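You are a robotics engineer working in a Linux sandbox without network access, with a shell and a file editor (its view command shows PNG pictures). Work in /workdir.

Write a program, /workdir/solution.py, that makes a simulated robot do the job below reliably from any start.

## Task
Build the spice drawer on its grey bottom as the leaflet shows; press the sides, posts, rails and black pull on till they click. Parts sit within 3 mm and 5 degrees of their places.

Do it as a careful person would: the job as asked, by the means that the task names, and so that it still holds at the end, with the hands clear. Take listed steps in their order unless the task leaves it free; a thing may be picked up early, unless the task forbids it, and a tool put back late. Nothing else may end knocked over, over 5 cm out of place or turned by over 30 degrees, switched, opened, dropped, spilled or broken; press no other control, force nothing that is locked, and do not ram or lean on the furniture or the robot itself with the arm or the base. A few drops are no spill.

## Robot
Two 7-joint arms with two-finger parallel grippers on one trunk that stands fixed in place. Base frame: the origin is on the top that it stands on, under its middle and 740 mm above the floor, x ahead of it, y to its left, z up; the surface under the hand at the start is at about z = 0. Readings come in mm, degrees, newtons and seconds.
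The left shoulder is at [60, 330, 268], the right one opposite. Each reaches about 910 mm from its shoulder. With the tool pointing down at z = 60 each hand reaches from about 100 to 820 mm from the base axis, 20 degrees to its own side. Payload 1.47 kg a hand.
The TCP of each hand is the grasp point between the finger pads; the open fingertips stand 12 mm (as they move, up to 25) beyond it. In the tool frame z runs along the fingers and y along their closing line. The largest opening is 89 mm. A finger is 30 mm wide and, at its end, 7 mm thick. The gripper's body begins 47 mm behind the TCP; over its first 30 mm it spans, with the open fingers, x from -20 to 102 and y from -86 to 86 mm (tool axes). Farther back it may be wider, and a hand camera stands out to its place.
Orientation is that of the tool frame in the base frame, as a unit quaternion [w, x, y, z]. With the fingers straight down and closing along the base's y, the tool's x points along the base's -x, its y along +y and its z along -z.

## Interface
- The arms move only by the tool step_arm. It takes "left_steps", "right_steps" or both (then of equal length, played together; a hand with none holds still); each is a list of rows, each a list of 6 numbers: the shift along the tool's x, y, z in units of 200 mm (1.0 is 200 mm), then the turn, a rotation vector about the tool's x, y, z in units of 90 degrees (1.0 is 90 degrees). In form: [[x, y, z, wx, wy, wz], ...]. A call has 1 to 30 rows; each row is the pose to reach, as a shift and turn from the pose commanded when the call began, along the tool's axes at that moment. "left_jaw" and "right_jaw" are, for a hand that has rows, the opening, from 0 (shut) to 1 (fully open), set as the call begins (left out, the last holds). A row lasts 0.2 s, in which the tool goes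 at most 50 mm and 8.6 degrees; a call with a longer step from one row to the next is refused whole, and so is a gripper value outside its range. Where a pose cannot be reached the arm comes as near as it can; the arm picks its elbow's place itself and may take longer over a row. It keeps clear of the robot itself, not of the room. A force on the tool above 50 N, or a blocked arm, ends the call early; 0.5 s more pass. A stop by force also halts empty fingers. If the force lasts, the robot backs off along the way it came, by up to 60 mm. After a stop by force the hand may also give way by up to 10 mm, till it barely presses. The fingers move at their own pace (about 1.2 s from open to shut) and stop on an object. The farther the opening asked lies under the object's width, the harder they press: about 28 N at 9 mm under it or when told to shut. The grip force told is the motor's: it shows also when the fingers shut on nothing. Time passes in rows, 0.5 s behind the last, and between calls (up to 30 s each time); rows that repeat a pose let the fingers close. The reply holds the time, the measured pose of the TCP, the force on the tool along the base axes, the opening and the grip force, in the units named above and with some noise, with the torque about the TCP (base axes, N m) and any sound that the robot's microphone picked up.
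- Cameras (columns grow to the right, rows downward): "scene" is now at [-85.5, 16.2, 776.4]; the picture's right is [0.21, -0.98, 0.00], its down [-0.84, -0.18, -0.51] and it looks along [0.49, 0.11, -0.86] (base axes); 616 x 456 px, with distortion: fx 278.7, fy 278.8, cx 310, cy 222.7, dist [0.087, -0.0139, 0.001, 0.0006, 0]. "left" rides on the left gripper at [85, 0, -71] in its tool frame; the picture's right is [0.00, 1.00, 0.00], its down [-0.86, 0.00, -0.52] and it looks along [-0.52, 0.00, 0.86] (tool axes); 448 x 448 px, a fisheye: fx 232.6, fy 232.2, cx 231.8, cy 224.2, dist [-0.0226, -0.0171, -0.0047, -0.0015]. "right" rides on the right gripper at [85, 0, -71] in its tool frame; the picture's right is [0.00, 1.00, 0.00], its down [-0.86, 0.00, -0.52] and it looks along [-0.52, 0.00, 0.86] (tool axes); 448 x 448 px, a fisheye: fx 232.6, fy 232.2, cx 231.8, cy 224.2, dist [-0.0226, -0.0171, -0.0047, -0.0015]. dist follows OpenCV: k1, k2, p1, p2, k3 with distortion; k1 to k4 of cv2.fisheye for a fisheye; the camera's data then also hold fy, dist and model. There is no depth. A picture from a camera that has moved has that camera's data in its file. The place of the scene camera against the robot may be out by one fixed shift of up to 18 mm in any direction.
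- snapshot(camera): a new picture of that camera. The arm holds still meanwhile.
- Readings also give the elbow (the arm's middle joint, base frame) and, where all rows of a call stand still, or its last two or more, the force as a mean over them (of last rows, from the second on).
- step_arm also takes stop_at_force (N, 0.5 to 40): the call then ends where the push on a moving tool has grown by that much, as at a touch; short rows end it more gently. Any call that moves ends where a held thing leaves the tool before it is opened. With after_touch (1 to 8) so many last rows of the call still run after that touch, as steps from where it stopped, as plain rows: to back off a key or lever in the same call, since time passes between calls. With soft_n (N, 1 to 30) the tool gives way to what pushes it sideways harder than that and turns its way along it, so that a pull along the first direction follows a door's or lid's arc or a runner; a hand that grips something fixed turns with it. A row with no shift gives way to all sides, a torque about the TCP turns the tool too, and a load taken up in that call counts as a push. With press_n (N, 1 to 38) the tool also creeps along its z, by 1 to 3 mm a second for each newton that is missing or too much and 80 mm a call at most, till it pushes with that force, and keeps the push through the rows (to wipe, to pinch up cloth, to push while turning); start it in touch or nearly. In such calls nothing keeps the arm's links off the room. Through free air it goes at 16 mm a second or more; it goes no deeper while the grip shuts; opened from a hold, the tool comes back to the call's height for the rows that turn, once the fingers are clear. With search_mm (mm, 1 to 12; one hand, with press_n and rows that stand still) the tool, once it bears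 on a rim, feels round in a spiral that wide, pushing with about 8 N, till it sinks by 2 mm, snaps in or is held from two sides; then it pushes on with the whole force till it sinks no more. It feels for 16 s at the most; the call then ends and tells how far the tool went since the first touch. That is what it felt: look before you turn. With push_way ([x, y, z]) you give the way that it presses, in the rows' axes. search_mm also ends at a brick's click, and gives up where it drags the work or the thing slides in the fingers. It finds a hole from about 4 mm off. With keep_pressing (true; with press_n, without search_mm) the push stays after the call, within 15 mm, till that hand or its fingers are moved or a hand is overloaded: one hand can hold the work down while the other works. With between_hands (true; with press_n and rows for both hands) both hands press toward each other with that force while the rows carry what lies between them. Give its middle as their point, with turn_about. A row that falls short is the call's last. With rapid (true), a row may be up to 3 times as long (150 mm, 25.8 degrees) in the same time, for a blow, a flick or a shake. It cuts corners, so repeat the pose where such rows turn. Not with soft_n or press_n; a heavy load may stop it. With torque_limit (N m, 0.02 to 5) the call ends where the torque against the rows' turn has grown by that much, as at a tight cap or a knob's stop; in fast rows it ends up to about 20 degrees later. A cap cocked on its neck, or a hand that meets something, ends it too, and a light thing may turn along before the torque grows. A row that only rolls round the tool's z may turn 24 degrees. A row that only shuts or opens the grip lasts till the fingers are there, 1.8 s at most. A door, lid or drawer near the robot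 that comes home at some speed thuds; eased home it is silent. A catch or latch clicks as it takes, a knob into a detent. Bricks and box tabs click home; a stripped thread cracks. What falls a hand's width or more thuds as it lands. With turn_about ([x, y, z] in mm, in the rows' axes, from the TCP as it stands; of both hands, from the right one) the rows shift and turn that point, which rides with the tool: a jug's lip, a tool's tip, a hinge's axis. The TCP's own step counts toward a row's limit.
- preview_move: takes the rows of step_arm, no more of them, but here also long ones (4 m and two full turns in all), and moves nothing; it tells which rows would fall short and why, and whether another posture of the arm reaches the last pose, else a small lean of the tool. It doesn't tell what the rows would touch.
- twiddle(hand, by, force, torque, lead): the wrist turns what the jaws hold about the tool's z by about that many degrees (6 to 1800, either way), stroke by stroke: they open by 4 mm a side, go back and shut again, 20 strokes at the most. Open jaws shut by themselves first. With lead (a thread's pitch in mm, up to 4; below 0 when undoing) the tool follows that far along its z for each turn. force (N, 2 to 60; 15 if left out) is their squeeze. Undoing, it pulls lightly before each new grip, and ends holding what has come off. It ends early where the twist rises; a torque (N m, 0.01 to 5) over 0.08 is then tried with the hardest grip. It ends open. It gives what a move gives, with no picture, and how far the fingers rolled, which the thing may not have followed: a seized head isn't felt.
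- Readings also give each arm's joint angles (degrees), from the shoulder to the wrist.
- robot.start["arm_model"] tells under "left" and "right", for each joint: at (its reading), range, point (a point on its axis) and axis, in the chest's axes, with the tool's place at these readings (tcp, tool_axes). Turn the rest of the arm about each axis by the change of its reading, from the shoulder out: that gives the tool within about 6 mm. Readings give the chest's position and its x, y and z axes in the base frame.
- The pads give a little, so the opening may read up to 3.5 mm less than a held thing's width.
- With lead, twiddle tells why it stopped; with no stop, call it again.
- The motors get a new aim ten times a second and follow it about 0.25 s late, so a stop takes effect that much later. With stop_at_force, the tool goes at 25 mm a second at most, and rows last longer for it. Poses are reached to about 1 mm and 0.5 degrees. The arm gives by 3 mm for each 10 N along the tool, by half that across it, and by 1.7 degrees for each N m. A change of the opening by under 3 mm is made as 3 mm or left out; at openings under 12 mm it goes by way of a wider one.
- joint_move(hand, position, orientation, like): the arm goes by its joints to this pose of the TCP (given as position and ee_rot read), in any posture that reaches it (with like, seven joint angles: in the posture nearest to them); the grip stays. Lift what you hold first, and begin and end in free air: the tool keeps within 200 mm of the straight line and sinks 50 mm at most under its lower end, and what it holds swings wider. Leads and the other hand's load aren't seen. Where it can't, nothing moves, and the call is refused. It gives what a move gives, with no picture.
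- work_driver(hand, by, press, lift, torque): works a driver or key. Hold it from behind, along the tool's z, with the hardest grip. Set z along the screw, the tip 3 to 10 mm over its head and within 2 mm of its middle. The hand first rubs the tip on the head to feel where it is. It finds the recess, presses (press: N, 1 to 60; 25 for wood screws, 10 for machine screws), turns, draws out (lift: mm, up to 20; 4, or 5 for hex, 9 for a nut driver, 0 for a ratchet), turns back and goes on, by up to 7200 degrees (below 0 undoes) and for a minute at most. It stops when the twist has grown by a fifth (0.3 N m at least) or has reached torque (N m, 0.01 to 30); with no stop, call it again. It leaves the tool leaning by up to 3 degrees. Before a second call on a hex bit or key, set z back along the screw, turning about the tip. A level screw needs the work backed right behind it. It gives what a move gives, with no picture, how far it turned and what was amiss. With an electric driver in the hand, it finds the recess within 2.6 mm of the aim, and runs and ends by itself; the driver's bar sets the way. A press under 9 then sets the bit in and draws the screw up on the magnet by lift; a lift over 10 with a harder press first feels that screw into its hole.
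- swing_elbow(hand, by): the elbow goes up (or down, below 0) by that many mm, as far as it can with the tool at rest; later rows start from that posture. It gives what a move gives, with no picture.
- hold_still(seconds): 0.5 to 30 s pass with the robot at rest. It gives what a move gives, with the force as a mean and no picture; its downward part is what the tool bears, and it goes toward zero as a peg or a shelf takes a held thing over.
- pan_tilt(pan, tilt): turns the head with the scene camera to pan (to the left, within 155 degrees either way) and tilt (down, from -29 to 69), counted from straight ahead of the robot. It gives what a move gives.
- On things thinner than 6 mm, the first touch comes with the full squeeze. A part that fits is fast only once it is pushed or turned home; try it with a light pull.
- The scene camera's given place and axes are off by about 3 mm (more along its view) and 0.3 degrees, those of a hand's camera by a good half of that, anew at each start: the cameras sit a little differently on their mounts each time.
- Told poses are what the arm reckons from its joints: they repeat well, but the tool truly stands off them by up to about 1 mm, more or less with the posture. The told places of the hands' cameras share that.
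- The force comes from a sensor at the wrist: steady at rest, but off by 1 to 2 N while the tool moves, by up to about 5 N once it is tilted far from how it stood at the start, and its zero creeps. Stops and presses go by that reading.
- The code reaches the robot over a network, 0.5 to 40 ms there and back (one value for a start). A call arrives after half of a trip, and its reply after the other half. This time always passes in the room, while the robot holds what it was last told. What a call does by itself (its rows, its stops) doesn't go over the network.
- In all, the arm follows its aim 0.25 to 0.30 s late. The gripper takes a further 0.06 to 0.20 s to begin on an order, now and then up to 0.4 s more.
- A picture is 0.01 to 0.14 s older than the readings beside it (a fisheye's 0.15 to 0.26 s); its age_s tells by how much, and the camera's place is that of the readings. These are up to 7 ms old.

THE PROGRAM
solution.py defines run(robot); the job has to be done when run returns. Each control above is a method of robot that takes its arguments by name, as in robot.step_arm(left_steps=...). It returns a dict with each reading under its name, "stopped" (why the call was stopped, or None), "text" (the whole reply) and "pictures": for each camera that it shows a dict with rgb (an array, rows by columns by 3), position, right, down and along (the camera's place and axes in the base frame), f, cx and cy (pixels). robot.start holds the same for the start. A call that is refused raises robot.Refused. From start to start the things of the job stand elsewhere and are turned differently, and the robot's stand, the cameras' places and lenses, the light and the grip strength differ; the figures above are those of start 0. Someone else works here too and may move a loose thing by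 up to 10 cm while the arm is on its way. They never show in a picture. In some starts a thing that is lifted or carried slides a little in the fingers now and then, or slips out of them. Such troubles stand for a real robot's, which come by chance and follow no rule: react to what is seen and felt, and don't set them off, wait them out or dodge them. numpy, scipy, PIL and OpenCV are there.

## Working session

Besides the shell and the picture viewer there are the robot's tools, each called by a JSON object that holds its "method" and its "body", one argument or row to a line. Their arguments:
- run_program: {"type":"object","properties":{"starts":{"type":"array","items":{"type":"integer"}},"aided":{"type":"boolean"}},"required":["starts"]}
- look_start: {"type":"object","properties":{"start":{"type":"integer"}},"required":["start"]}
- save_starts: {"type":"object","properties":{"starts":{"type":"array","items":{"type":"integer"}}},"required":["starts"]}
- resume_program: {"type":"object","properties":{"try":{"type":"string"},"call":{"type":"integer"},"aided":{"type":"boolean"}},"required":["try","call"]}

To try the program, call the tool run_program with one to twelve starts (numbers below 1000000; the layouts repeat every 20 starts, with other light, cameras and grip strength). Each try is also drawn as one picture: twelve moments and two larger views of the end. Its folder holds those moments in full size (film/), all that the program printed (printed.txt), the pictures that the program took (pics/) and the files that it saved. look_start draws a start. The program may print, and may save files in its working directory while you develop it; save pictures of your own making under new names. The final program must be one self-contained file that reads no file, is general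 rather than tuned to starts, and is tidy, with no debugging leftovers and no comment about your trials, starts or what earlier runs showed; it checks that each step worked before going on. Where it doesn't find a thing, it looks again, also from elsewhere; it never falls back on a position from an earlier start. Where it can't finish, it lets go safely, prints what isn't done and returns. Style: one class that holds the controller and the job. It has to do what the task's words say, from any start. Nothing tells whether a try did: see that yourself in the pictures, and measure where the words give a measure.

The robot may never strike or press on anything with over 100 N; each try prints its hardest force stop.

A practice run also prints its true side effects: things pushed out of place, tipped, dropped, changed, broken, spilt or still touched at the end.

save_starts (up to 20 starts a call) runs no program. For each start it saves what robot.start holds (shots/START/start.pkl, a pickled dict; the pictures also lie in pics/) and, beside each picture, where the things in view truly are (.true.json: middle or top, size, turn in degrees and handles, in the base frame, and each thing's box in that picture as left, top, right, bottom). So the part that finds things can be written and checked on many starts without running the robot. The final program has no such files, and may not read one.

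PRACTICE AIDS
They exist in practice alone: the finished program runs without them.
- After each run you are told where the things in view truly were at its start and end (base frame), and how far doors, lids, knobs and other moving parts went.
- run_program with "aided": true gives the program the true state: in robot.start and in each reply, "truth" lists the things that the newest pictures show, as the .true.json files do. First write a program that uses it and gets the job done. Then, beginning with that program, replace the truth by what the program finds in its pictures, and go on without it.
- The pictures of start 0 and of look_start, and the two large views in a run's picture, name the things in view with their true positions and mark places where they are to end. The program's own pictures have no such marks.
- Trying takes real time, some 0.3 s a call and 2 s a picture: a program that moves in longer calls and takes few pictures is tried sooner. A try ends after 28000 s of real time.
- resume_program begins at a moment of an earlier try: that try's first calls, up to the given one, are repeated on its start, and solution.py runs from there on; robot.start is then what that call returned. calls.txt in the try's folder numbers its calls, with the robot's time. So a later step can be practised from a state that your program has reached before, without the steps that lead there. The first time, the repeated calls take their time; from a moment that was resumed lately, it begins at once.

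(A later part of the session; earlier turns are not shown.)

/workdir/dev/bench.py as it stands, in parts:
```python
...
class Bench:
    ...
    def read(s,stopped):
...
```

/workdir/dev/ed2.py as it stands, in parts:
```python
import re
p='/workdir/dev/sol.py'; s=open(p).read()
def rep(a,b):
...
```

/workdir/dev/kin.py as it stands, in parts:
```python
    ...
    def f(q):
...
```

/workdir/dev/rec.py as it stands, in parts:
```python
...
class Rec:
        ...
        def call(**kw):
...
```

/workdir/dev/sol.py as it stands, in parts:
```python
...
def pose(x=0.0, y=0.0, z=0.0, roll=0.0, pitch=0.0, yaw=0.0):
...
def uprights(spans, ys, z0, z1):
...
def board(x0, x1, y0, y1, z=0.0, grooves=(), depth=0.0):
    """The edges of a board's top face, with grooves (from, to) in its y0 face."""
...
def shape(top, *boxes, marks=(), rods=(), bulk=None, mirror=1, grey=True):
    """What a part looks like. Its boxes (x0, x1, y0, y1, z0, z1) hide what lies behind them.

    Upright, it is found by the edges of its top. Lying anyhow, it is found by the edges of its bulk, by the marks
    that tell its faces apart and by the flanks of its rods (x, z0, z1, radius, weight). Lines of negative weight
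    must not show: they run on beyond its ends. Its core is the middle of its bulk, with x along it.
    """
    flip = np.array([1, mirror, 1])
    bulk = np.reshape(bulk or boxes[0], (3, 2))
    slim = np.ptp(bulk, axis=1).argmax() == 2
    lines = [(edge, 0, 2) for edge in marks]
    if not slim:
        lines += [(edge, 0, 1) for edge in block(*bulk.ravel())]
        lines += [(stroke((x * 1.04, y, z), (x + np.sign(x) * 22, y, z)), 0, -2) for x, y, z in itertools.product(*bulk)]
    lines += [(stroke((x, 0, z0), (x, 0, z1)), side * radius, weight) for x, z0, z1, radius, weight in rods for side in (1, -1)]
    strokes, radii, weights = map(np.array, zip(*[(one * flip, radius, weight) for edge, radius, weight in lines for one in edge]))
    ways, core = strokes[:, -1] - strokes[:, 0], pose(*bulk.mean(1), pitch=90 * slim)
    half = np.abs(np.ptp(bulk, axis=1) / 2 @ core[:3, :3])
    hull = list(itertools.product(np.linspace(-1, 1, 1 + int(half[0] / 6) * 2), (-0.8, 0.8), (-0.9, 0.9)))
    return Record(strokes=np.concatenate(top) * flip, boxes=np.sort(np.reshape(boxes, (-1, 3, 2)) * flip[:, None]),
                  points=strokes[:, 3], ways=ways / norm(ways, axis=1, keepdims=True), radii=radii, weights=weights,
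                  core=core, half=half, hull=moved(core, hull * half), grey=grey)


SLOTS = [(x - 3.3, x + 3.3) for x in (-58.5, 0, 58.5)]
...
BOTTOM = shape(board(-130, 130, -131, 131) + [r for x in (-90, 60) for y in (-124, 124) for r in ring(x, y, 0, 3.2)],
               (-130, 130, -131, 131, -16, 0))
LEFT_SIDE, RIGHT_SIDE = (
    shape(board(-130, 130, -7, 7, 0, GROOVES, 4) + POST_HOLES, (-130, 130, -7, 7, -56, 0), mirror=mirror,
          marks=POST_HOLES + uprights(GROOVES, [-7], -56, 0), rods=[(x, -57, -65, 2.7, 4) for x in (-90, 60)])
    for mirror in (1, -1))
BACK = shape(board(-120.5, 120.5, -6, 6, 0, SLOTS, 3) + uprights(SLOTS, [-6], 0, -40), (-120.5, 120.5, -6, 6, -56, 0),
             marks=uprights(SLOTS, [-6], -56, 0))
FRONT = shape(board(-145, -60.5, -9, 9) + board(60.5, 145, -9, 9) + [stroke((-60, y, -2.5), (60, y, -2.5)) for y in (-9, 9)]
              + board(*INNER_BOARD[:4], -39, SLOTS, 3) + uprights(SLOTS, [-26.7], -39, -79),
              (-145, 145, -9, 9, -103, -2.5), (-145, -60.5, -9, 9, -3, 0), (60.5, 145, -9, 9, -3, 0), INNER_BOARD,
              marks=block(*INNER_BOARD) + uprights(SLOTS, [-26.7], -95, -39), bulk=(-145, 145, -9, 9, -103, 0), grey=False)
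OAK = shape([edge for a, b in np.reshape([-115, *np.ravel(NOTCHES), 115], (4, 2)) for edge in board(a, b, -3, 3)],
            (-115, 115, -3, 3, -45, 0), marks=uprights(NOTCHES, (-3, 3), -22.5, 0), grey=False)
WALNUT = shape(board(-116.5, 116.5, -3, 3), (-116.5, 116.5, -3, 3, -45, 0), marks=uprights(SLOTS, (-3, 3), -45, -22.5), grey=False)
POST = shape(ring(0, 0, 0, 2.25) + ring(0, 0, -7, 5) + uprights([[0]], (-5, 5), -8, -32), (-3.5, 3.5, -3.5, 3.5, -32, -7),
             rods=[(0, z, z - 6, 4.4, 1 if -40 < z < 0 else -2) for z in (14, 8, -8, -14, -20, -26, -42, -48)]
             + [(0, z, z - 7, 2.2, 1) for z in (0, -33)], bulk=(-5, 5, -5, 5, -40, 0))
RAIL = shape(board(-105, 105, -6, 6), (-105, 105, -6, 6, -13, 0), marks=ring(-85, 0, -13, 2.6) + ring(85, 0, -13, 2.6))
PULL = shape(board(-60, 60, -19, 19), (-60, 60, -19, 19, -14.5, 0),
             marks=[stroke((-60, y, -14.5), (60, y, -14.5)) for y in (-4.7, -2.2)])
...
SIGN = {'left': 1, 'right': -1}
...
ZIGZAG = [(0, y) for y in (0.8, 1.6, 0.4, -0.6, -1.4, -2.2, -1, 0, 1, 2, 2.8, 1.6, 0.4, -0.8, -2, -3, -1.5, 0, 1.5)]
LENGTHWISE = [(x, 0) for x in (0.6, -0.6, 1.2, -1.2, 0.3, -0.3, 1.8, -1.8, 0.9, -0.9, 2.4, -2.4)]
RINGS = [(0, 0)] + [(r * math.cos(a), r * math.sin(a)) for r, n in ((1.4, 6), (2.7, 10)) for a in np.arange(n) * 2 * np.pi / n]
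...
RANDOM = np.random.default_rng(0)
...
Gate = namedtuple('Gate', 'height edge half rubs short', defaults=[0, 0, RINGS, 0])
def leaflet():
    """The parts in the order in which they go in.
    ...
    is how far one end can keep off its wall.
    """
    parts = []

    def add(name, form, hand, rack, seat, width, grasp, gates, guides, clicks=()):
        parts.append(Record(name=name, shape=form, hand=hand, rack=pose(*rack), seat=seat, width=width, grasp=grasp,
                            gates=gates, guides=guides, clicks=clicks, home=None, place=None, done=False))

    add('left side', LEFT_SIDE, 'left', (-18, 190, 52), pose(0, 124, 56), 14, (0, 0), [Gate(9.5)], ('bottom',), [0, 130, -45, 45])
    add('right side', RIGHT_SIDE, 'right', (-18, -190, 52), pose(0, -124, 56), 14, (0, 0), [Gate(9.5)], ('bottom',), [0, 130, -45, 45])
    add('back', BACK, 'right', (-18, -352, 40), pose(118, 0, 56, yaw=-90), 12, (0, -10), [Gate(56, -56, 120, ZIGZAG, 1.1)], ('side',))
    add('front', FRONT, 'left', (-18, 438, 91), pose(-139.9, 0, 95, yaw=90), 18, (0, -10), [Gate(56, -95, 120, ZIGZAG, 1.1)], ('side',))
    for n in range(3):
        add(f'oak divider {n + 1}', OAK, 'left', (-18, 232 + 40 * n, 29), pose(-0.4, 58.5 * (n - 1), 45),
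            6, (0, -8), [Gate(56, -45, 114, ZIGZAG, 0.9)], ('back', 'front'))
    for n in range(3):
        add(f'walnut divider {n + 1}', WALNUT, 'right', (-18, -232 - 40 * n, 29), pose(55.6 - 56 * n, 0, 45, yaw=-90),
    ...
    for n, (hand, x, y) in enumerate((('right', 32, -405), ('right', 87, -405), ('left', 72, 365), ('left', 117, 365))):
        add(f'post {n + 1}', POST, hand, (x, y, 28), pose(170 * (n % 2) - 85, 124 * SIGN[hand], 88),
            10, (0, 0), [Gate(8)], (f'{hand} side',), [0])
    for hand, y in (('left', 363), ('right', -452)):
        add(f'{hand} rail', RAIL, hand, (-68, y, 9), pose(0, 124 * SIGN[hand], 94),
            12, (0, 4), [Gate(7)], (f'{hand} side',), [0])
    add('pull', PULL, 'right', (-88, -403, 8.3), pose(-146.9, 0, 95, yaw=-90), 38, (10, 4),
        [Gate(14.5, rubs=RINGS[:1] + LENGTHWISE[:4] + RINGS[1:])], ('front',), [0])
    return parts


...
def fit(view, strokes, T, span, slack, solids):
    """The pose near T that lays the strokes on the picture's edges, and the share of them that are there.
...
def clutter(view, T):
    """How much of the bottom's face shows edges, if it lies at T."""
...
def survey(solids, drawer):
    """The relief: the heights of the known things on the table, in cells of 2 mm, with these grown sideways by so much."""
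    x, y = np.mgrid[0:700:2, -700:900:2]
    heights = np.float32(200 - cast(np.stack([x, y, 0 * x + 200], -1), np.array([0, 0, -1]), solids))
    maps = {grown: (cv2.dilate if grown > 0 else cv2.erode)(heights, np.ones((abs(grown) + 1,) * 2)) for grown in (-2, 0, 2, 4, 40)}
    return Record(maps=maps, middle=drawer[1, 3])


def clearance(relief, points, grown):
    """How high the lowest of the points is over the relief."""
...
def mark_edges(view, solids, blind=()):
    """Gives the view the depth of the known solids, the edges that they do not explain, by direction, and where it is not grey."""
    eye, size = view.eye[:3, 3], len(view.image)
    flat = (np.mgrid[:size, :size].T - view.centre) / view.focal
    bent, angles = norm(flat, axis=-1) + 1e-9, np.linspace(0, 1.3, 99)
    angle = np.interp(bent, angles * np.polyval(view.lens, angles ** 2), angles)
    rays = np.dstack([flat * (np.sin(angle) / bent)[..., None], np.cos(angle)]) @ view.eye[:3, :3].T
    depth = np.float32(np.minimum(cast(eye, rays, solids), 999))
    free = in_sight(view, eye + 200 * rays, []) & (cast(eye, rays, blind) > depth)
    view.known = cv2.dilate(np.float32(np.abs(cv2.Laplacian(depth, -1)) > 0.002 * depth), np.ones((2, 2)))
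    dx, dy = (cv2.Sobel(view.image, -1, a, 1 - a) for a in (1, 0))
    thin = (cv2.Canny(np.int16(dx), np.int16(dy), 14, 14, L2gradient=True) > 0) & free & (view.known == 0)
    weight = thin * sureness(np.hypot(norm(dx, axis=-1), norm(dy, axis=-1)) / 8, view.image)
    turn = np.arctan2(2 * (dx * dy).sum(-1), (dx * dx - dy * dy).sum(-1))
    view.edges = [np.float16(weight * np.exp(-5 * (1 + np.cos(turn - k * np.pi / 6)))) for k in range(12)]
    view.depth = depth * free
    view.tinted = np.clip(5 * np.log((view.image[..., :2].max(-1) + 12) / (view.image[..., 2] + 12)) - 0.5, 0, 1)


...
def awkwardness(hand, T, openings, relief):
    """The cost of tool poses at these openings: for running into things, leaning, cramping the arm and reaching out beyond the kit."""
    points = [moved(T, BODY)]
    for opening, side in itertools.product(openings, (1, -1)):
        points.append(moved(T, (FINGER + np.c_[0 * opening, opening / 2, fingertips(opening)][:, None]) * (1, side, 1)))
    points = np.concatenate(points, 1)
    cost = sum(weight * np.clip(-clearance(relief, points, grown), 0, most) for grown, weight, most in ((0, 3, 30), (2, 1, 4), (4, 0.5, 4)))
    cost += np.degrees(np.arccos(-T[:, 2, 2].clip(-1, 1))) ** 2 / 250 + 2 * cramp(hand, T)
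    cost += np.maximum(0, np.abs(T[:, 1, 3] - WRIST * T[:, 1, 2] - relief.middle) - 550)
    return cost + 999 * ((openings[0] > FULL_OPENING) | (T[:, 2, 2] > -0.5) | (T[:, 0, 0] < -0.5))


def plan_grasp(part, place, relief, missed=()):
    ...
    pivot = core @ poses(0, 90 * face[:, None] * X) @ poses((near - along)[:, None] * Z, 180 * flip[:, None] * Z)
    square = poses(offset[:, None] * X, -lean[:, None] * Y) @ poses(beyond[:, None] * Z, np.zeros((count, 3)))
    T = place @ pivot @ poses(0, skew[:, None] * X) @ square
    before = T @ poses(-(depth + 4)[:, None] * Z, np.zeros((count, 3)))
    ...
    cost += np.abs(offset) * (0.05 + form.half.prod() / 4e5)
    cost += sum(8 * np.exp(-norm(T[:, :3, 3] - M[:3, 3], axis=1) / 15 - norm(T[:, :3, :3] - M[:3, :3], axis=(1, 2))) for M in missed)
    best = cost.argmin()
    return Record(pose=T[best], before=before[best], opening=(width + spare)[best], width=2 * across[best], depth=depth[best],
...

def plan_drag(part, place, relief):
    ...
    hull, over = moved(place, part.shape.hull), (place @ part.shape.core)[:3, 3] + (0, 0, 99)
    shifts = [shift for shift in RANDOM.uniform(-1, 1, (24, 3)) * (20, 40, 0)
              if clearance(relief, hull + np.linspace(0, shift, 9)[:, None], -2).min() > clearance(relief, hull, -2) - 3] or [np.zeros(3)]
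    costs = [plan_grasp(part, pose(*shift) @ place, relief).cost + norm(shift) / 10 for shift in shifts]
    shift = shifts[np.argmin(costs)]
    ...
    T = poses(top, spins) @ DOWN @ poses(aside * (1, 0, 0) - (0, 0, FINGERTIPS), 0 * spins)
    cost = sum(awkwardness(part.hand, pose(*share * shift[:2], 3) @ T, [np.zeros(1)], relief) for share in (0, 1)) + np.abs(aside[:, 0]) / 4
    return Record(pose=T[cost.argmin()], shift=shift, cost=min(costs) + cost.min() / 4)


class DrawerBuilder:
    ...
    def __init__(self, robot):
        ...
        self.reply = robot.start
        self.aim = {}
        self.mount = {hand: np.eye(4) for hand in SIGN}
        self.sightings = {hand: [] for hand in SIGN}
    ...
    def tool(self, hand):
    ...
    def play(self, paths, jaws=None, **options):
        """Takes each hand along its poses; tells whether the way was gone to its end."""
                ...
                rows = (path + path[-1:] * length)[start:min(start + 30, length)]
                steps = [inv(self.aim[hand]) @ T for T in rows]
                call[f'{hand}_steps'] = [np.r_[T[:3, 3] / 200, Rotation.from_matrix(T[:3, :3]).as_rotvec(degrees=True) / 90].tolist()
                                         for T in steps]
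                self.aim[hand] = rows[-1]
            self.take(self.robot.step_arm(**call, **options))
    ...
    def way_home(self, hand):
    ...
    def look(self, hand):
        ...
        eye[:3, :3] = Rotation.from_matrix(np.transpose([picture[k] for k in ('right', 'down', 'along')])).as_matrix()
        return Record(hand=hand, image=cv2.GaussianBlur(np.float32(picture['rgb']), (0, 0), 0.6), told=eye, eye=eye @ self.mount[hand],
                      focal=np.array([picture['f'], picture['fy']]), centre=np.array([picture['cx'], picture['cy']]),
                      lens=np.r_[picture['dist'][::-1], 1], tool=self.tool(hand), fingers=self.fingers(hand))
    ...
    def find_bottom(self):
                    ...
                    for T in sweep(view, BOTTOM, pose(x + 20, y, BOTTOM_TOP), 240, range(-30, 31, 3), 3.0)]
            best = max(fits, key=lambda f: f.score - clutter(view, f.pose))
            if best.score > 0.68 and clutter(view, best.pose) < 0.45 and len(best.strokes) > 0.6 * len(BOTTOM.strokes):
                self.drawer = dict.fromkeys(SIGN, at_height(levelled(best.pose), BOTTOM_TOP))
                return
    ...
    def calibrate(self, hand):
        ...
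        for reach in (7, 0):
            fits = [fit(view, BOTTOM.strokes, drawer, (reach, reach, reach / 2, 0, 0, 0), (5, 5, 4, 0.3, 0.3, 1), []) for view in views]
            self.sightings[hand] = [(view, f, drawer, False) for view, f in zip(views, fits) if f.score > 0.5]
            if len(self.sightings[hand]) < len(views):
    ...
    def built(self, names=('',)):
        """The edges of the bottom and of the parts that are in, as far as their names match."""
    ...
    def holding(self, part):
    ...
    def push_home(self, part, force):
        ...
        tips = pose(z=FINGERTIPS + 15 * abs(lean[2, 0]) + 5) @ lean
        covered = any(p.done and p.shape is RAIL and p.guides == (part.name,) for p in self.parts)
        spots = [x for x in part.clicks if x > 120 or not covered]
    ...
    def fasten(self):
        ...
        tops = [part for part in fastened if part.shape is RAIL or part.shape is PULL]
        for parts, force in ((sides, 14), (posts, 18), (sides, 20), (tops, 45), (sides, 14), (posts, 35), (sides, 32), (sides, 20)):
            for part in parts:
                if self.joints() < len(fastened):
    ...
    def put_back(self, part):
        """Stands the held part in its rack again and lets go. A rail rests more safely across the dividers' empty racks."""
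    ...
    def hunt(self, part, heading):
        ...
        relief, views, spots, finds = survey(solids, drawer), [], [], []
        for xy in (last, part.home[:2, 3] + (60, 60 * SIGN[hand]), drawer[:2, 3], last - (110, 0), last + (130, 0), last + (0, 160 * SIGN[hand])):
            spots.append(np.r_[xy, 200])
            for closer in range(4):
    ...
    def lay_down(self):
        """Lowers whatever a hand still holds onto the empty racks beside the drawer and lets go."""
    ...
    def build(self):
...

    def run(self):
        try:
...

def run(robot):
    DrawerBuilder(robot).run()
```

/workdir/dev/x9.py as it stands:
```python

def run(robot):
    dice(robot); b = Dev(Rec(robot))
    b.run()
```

```bash
cd /workdir; cat > dev/ed3.py <<'EOF'
p='/workdir/dev/sol.py'; s=open(p).read()
def rep(a,b):
    global s
    assert s.count(a)==1,(s.count(a),a)
    s=s.replace(a,b)
rep('''    strokes, radii, weights = map(np.array, zip(*[(one * flip, radius, weight) for edge, radius, weight in lines for one in edge]))
''','''    pieces = [(piece * flip, radius, weight) for edge, radius, weight in lines for piece in edge]
    strokes, radii, weights = map(np.array, zip(*pieces))
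''')
rep('''WALNUT = shape(board(-116.5, 116.5, -3, 3), (-116.5, 116.5, -3, 3, -45, 0), marks=uprights(SLOTS, (-3, 3), -45, -22.5), grey=False)
''','''WALNUT = shape(board(-116.5, 116.5, -3, 3), (-116.5, 116.5, -3, 3, -45, 0),
               marks=uprights(SLOTS, (-3, 3), -45, -22.5), grey=False)
''')
a=s.index("    add('left side', LEFT_SIDE"); b=s.index("    return parts\n")
s=s[:a]+'''    for hand, form in (('left', LEFT_SIDE), ('right', RIGHT_SIDE)):
        add(f'{hand} side', form, hand, (-18, 190 * SIGN[hand], 52), pose(0, 124 * SIGN[hand], 56), 14, (0, 0),
            [Gate(9.5)], ['bottom'], [0, 130, -45, 45])
    add('back', BACK, 'right', (-18, -352, 40), pose(118, 0, 56, yaw=-90), 12, (0, -10),
        [Gate(56, -56, 120, ZIGZAG, 1.1)], ['side'])
    add('front', FRONT, 'left', (-18, 438, 91), pose(-139.9, 0, 95, yaw=90), 18, (0, -10),
        [Gate(56, -95, 120, ZIGZAG, 1.1)], ['side'])
    for n in range(3):
        add(f'oak divider {n + 1}', OAK, 'left', (-18, 232 + 40 * n, 29), pose(-0.4, 58.5 * (n - 1), 45), 6, (0, -8),
            [Gate(56, -45, 114, ZIGZAG, 0.9)], ['back', 'front'])
    for n in range(3):
        add(f'walnut divider {n + 1}', WALNUT, 'right', (-18, -232 - 40 * n, 29), pose(55.6 - 56 * n, 0, 45, yaw=-90), 6, (29, -8),
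            [Gate(56, -45, 116, [(0, 0)] * 16, 3), Gate(45, -45, 58.5, LENGTHWISE), Gate(22.5, -22.5, 58.5, ZIGZAG)],
            ['oak', 'side'])
    for n, (hand, x, y) in enumerate((('right', 32, -405), ('right', 87, -405), ('left', 72, 365), ('left', 117, 365))):
        add(f'post {n + 1}', POST, hand, (x, y, 28), pose(170 * (n % 2) - 85, 124 * SIGN[hand], 88), 10, (0, 0),
            [Gate(8)], [f'{hand} side'], [0])
    for hand, y in (('left', 363), ('right', -452)):
        add(f'{hand} rail', RAIL, hand, (-68, y, 9), pose(0, 124 * SIGN[hand], 94), 12, (0, 4),
            [Gate(7)], [f'{hand} side'], [0])
    add('pull', PULL, 'right', (-88, -403, 8.3), pose(-146.9, 0, 95, yaw=-90), 38, (10, 4),
        [Gate(14.5, rubs=RINGS[:1] + LENGTHWISE[:4] + RINGS[1:])], ['front'], [0])
'''+s[b:]
rep("p.guides == (part.name,)", "part.name in p.guides")
rep('''    maps = {grown: (cv2.dilate if grown > 0 else cv2.erode)(heights, np.ones((abs(grown) + 1,) * 2)) for grown in (-2, 0, 2, 4, 40)}
    return Record(maps=maps, middle=drawer[1, 3])''','''    maps = {grown: cv2.dilate(heights, np.ones((grown + 1, grown + 1))) for grown in (0, 2, 4, 40)}
    maps[-2] = cv2.erode(heights, np.ones((3, 3)))
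    return Record(maps=maps, middle=drawer[1, 3])''')
rep('''    """Gives the view the depth of the known solids, the edges that they do not explain, by direction, and where it is not grey."""''',
'''    """Gives the view the depth of the known solids, the edges that they do not explain, and where it is not grey."""''')
rep('''    """The cost of tool poses at these openings: for running into things, leaning, cramping the arm and reaching out beyond the kit."""''',
'''    """The cost of tool poses at these openings: for running into things, leaning, cramping the arm and leaving the kit."""''')
rep('''    cost = sum(weight * np.clip(-clearance(relief, points, grown), 0, most) for grown, weight, most in ((0, 3, 30), (2, 1, 4), (4, 0.5, 4)))
''','''    cost = sum(weight * np.clip(-clearance(relief, points, grown), 0, most)
               for grown, weight, most in ((0, 3, 30), (2, 1, 4), (4, 0.5, 4)))
''')
rep('''    cost += sum(8 * np.exp(-norm(T[:, :3, 3] - M[:3, 3], axis=1) / 15 - norm(T[:, :3, :3] - M[:3, :3], axis=(1, 2))) for M in missed)
''','''    for M in missed:
        cost += 8 * np.exp(-norm(T[:, :3, 3] - M[:3, 3], axis=1) / 15 - norm(T[:, :3, :3] - M[:3, :3], axis=(1, 2)))
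''')
rep('''    shifts = [shift for shift in RANDOM.uniform(-1, 1, (24, 3)) * (20, 40, 0)
              if clearance(relief, hull + np.linspace(0, shift, 9)[:, None], -2).min() > clearance(relief, hull, -2) - 3] or [np.zeros(3)]
''','''    lowest = clearance(relief, hull, -2) - 3
    shifts = [shift for shift in RANDOM.uniform(-1, 1, (24, 3)) * (20, 40, 0)
              if clearance(relief, hull + np.linspace(0, shift, 9)[:, None], -2).min() > lowest] or [np.zeros(3)]
''')
rep('''    cost = sum(awkwardness(part.hand, pose(*share * shift[:2], 3) @ T, [np.zeros(1)], relief) for share in (0, 1)) + np.abs(aside[:, 0]) / 4
''','''    cost = sum(awkwardness(part.hand, pose(*share * shift[:2], 3) @ T, [np.zeros(1)], relief) for share in (0, 1))
    cost += np.abs(aside[:, 0]) / 4
''')
rep('''                call[f'{hand}_steps'] = [np.r_[T[:3, 3] / 200, Rotation.from_matrix(T[:3, :3]).as_rotvec(degrees=True) / 90].tolist()
                                         for T in steps]
''','''                turns = Rotation.from_matrix(steps[:, :3, :3]).as_rotvec(degrees=True)
                call[f'{hand}_steps'] = np.c_[steps[:, :3, 3] / 200, turns / 90].tolist()
''')
rep("steps = [inv(self.aim[hand]) @ T for T in rows]", "steps = inv(self.aim[hand]) @ np.array(rows)")
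rep('''        return Record(hand=hand, image=cv2.GaussianBlur(np.float32(picture['rgb']), (0, 0), 0.6), told=eye, eye=eye @ self.mount[hand],
''','''        image = cv2.GaussianBlur(np.float32(picture['rgb']), (0, 0), 0.6)
        return Record(hand=hand, image=image, told=eye, eye=eye @ self.mount[hand],
''')
rep('''            fits = [fit(view, BOTTOM.strokes, drawer, (reach, reach, reach / 2, 0, 0, 0), (5, 5, 4, 0.3, 0.3, 1), []) for view in views]
''','''            span = reach, reach, reach / 2, 0, 0, 0
            fits = [fit(view, BOTTOM.strokes, drawer, span, (5, 5, 4, 0.3, 0.3, 1), []) for view in views]
''')
rep('''        for parts, force in ((sides, 14), (posts, 18), (sides, 20), (tops, 45), (sides, 14), (posts, 35), (sides, 32), (sides, 20)):
''','''        rounds = (sides, 14), (posts, 18), (sides, 20), (tops, 45), (sides, 14), (posts, 35), (sides, 32), (sides, 20)
        for parts, force in rounds:
''')
rep('''        for xy in (last, part.home[:2, 3] + (60, 60 * SIGN[hand]), drawer[:2, 3], last - (110, 0), last + (130, 0), last + (0, 160 * SIGN[hand])):
''','''        beyond_rack, outward = part.home[:2, 3] + (60, 60 * SIGN[hand]), last + (0, 160 * SIGN[hand])
        for xy in (last, beyond_rack, drawer[:2, 3], last - (110, 0), last + (130, 0), outward):
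''')
rep("        self.aim = {}\n", "        self.aim = {hand: self.tool(hand) for hand in SIGN}\n")
rep('''            best = max(fits, key=lambda f: f.score - clutter(view, f.pose))
            if best.score > 0.68 and clutter(view, best.pose) < 0.45 and len(best.strokes) > 0.6 * len(BOTTOM.strokes):
''','''            best = max(fits, key=lambda f: f.score - clutter(view, f.pose), default=Record(score=0))
            if best.score > 0.68 and clutter(view, best.pose) < 0.45 and len(best.strokes) > 0.6 * len(BOTTOM.strokes):
''')
a=s.index("    def run(self):"); b=s.index("\n\ndef run(robot)")
s=s[:a]+'''    def give_up(self, trouble):
        """Says what is not done, and lets go of a held part: into its rack if it can, else onto the kit."""
        missing = ', '.join(part.name for part in self.parts if not part.done)
        print(f'The drawer is not finished: {trouble}. Parts that are not in: {missing or "none"}.')
        with contextlib.suppress(RuntimeError, self.robot.Refused):
            if self.held and self.holding(self.held):
                self.put_back(self.held)
        with contextlib.suppress(RuntimeError, self.robot.Refused):
            self.lay_down()

    def run(self):
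        try:
            self.build()
            print('The drawer is built.')
        except (RuntimeError, self.robot.Refused) as trouble:
            self.give_up(trouble)
        self.play({hand: self.way_home(hand) for hand in SIGN})
'''+s[b:]
open(p,'w').write(s)
EOF
python dev/ed3.py; python dev/lint.py dev/sol.py; awk 'length>130 {print NR": "$0}' dev/sol.py; cd dev; timeout 500 python mock.py | tail -15
```

```text
unused ['__init__', '_']
undefined set()
lines 1366 longest 131 over 130: 1
226:         add(f'walnut divider {n + 1}', WALNUT, 'right', (-18, -232 - 40 * n, 29), pose(55.6 - 56 * n, 0, 45, yaw=-90), 6, (29, -8),
    jm unwind rerack left [ 365. -120.  300.  180.    0.    0.] [56. 13.  0. 89.  0. 78. 56.] 
    jm unwind rerack left [ 365. -120.  250.  180.    0.    0.] [56. 13.  0. 97.  0. 70. 56.] 
False 49
    jm unwind <module> left [340. 450. 280. 180.   0.   0.] [-23. -34.   0. 139.  -0.  75. -23.] 
    jm unwind <module> right [ 340. -420.  280.  180.    0.    0.] [-18. -37.  -0. 141.   0.  76. -18.] 
pull
  grasp [ 185. -229.   40.  180.   21.  -10.] 13.46784958543725 38.0 50.67003528956994 10.140514090783567 21.039661140459696
    jm hang rerack right [380.   0. 300.   0.  69.  90.] [ 14.   6.   0. 149. 112. 103.  25.] 
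    jm unwind hang left [380.  18. 404. 180.   0. -90.] [ 44.  -4.  -0.  93.   0.  92. -46.] 
    jm unwind take_over left [340. 450. 280. 180.   0.   0.] [-23. -34.   0. 139.  -0.  75. -23.] 
    jm unwind rerack right [380. -60. 330. 180.   0.   0.] [ 40. -12.  -0. 113.   0.  79.  40.] 
    jm unwind rerack right [ 245. -333.  300.  180.   15.    0.] [ -1. -46.   0. 141.  -0. 100.  -1.] 
    jm unwind rerack right [ 235. -333.  250.  180.    0.    0.] [ -1. -66.  -0. 159.   0.  87.  -1.] 
False 76
    jm unwind lay_down right [ 323. -190.  321.  180.    0.    0.] [ 28. -36.  -0. 133.   0.  82.  28.] 
```

```bash
cd /workdir; python - <<'EOF'
p='/workdir/dev/sol.py'; s=open(p).read()
a='''pose(55.6 - 56 * n, 0, 45, yaw=-90), 6, (29, -8),
            [Gate(56, -45, 116, [(0, 0)] * 16, 3), Gate(45, -45, 58.5, LENGTHWISE), Gate(22.5, -22.5, 58.5, ZIGZAG)],
            ['oak', 'side'])
'''
b='''pose(55.6 - 56 * n, 0, 45, yaw=-90),
            6, (29, -8), walls_and_notches, ['oak', 'side'])
'''
assert a in s
s=s.replace(a,b)
a='''    for n in range(3):
        add(f'walnut'''
b='''    walls_and_notches = [Gate(56, -45, 116, [(0, 0)] * 16, 3), Gate(45, -45, 58.5, LENGTHWISE), Gate(22.5, -22.5, 58.5, ZIGZAG)]
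    for n in range(3):
        add(f'walnut'''
s=s.replace(a,b)
open(p,'w').write(s)
EOF
python dev/lint.py dev/sol.py; cat dev/sol.py dev/rec.py dev/x9.py > solution.py; python -c "import solution; print(len(solution.leaflet()))"; rm -f dev.txt
```

```text
unused ['__init__', '_']
undefined set()
lines 1366 longest 130 over 130: 0
17
```

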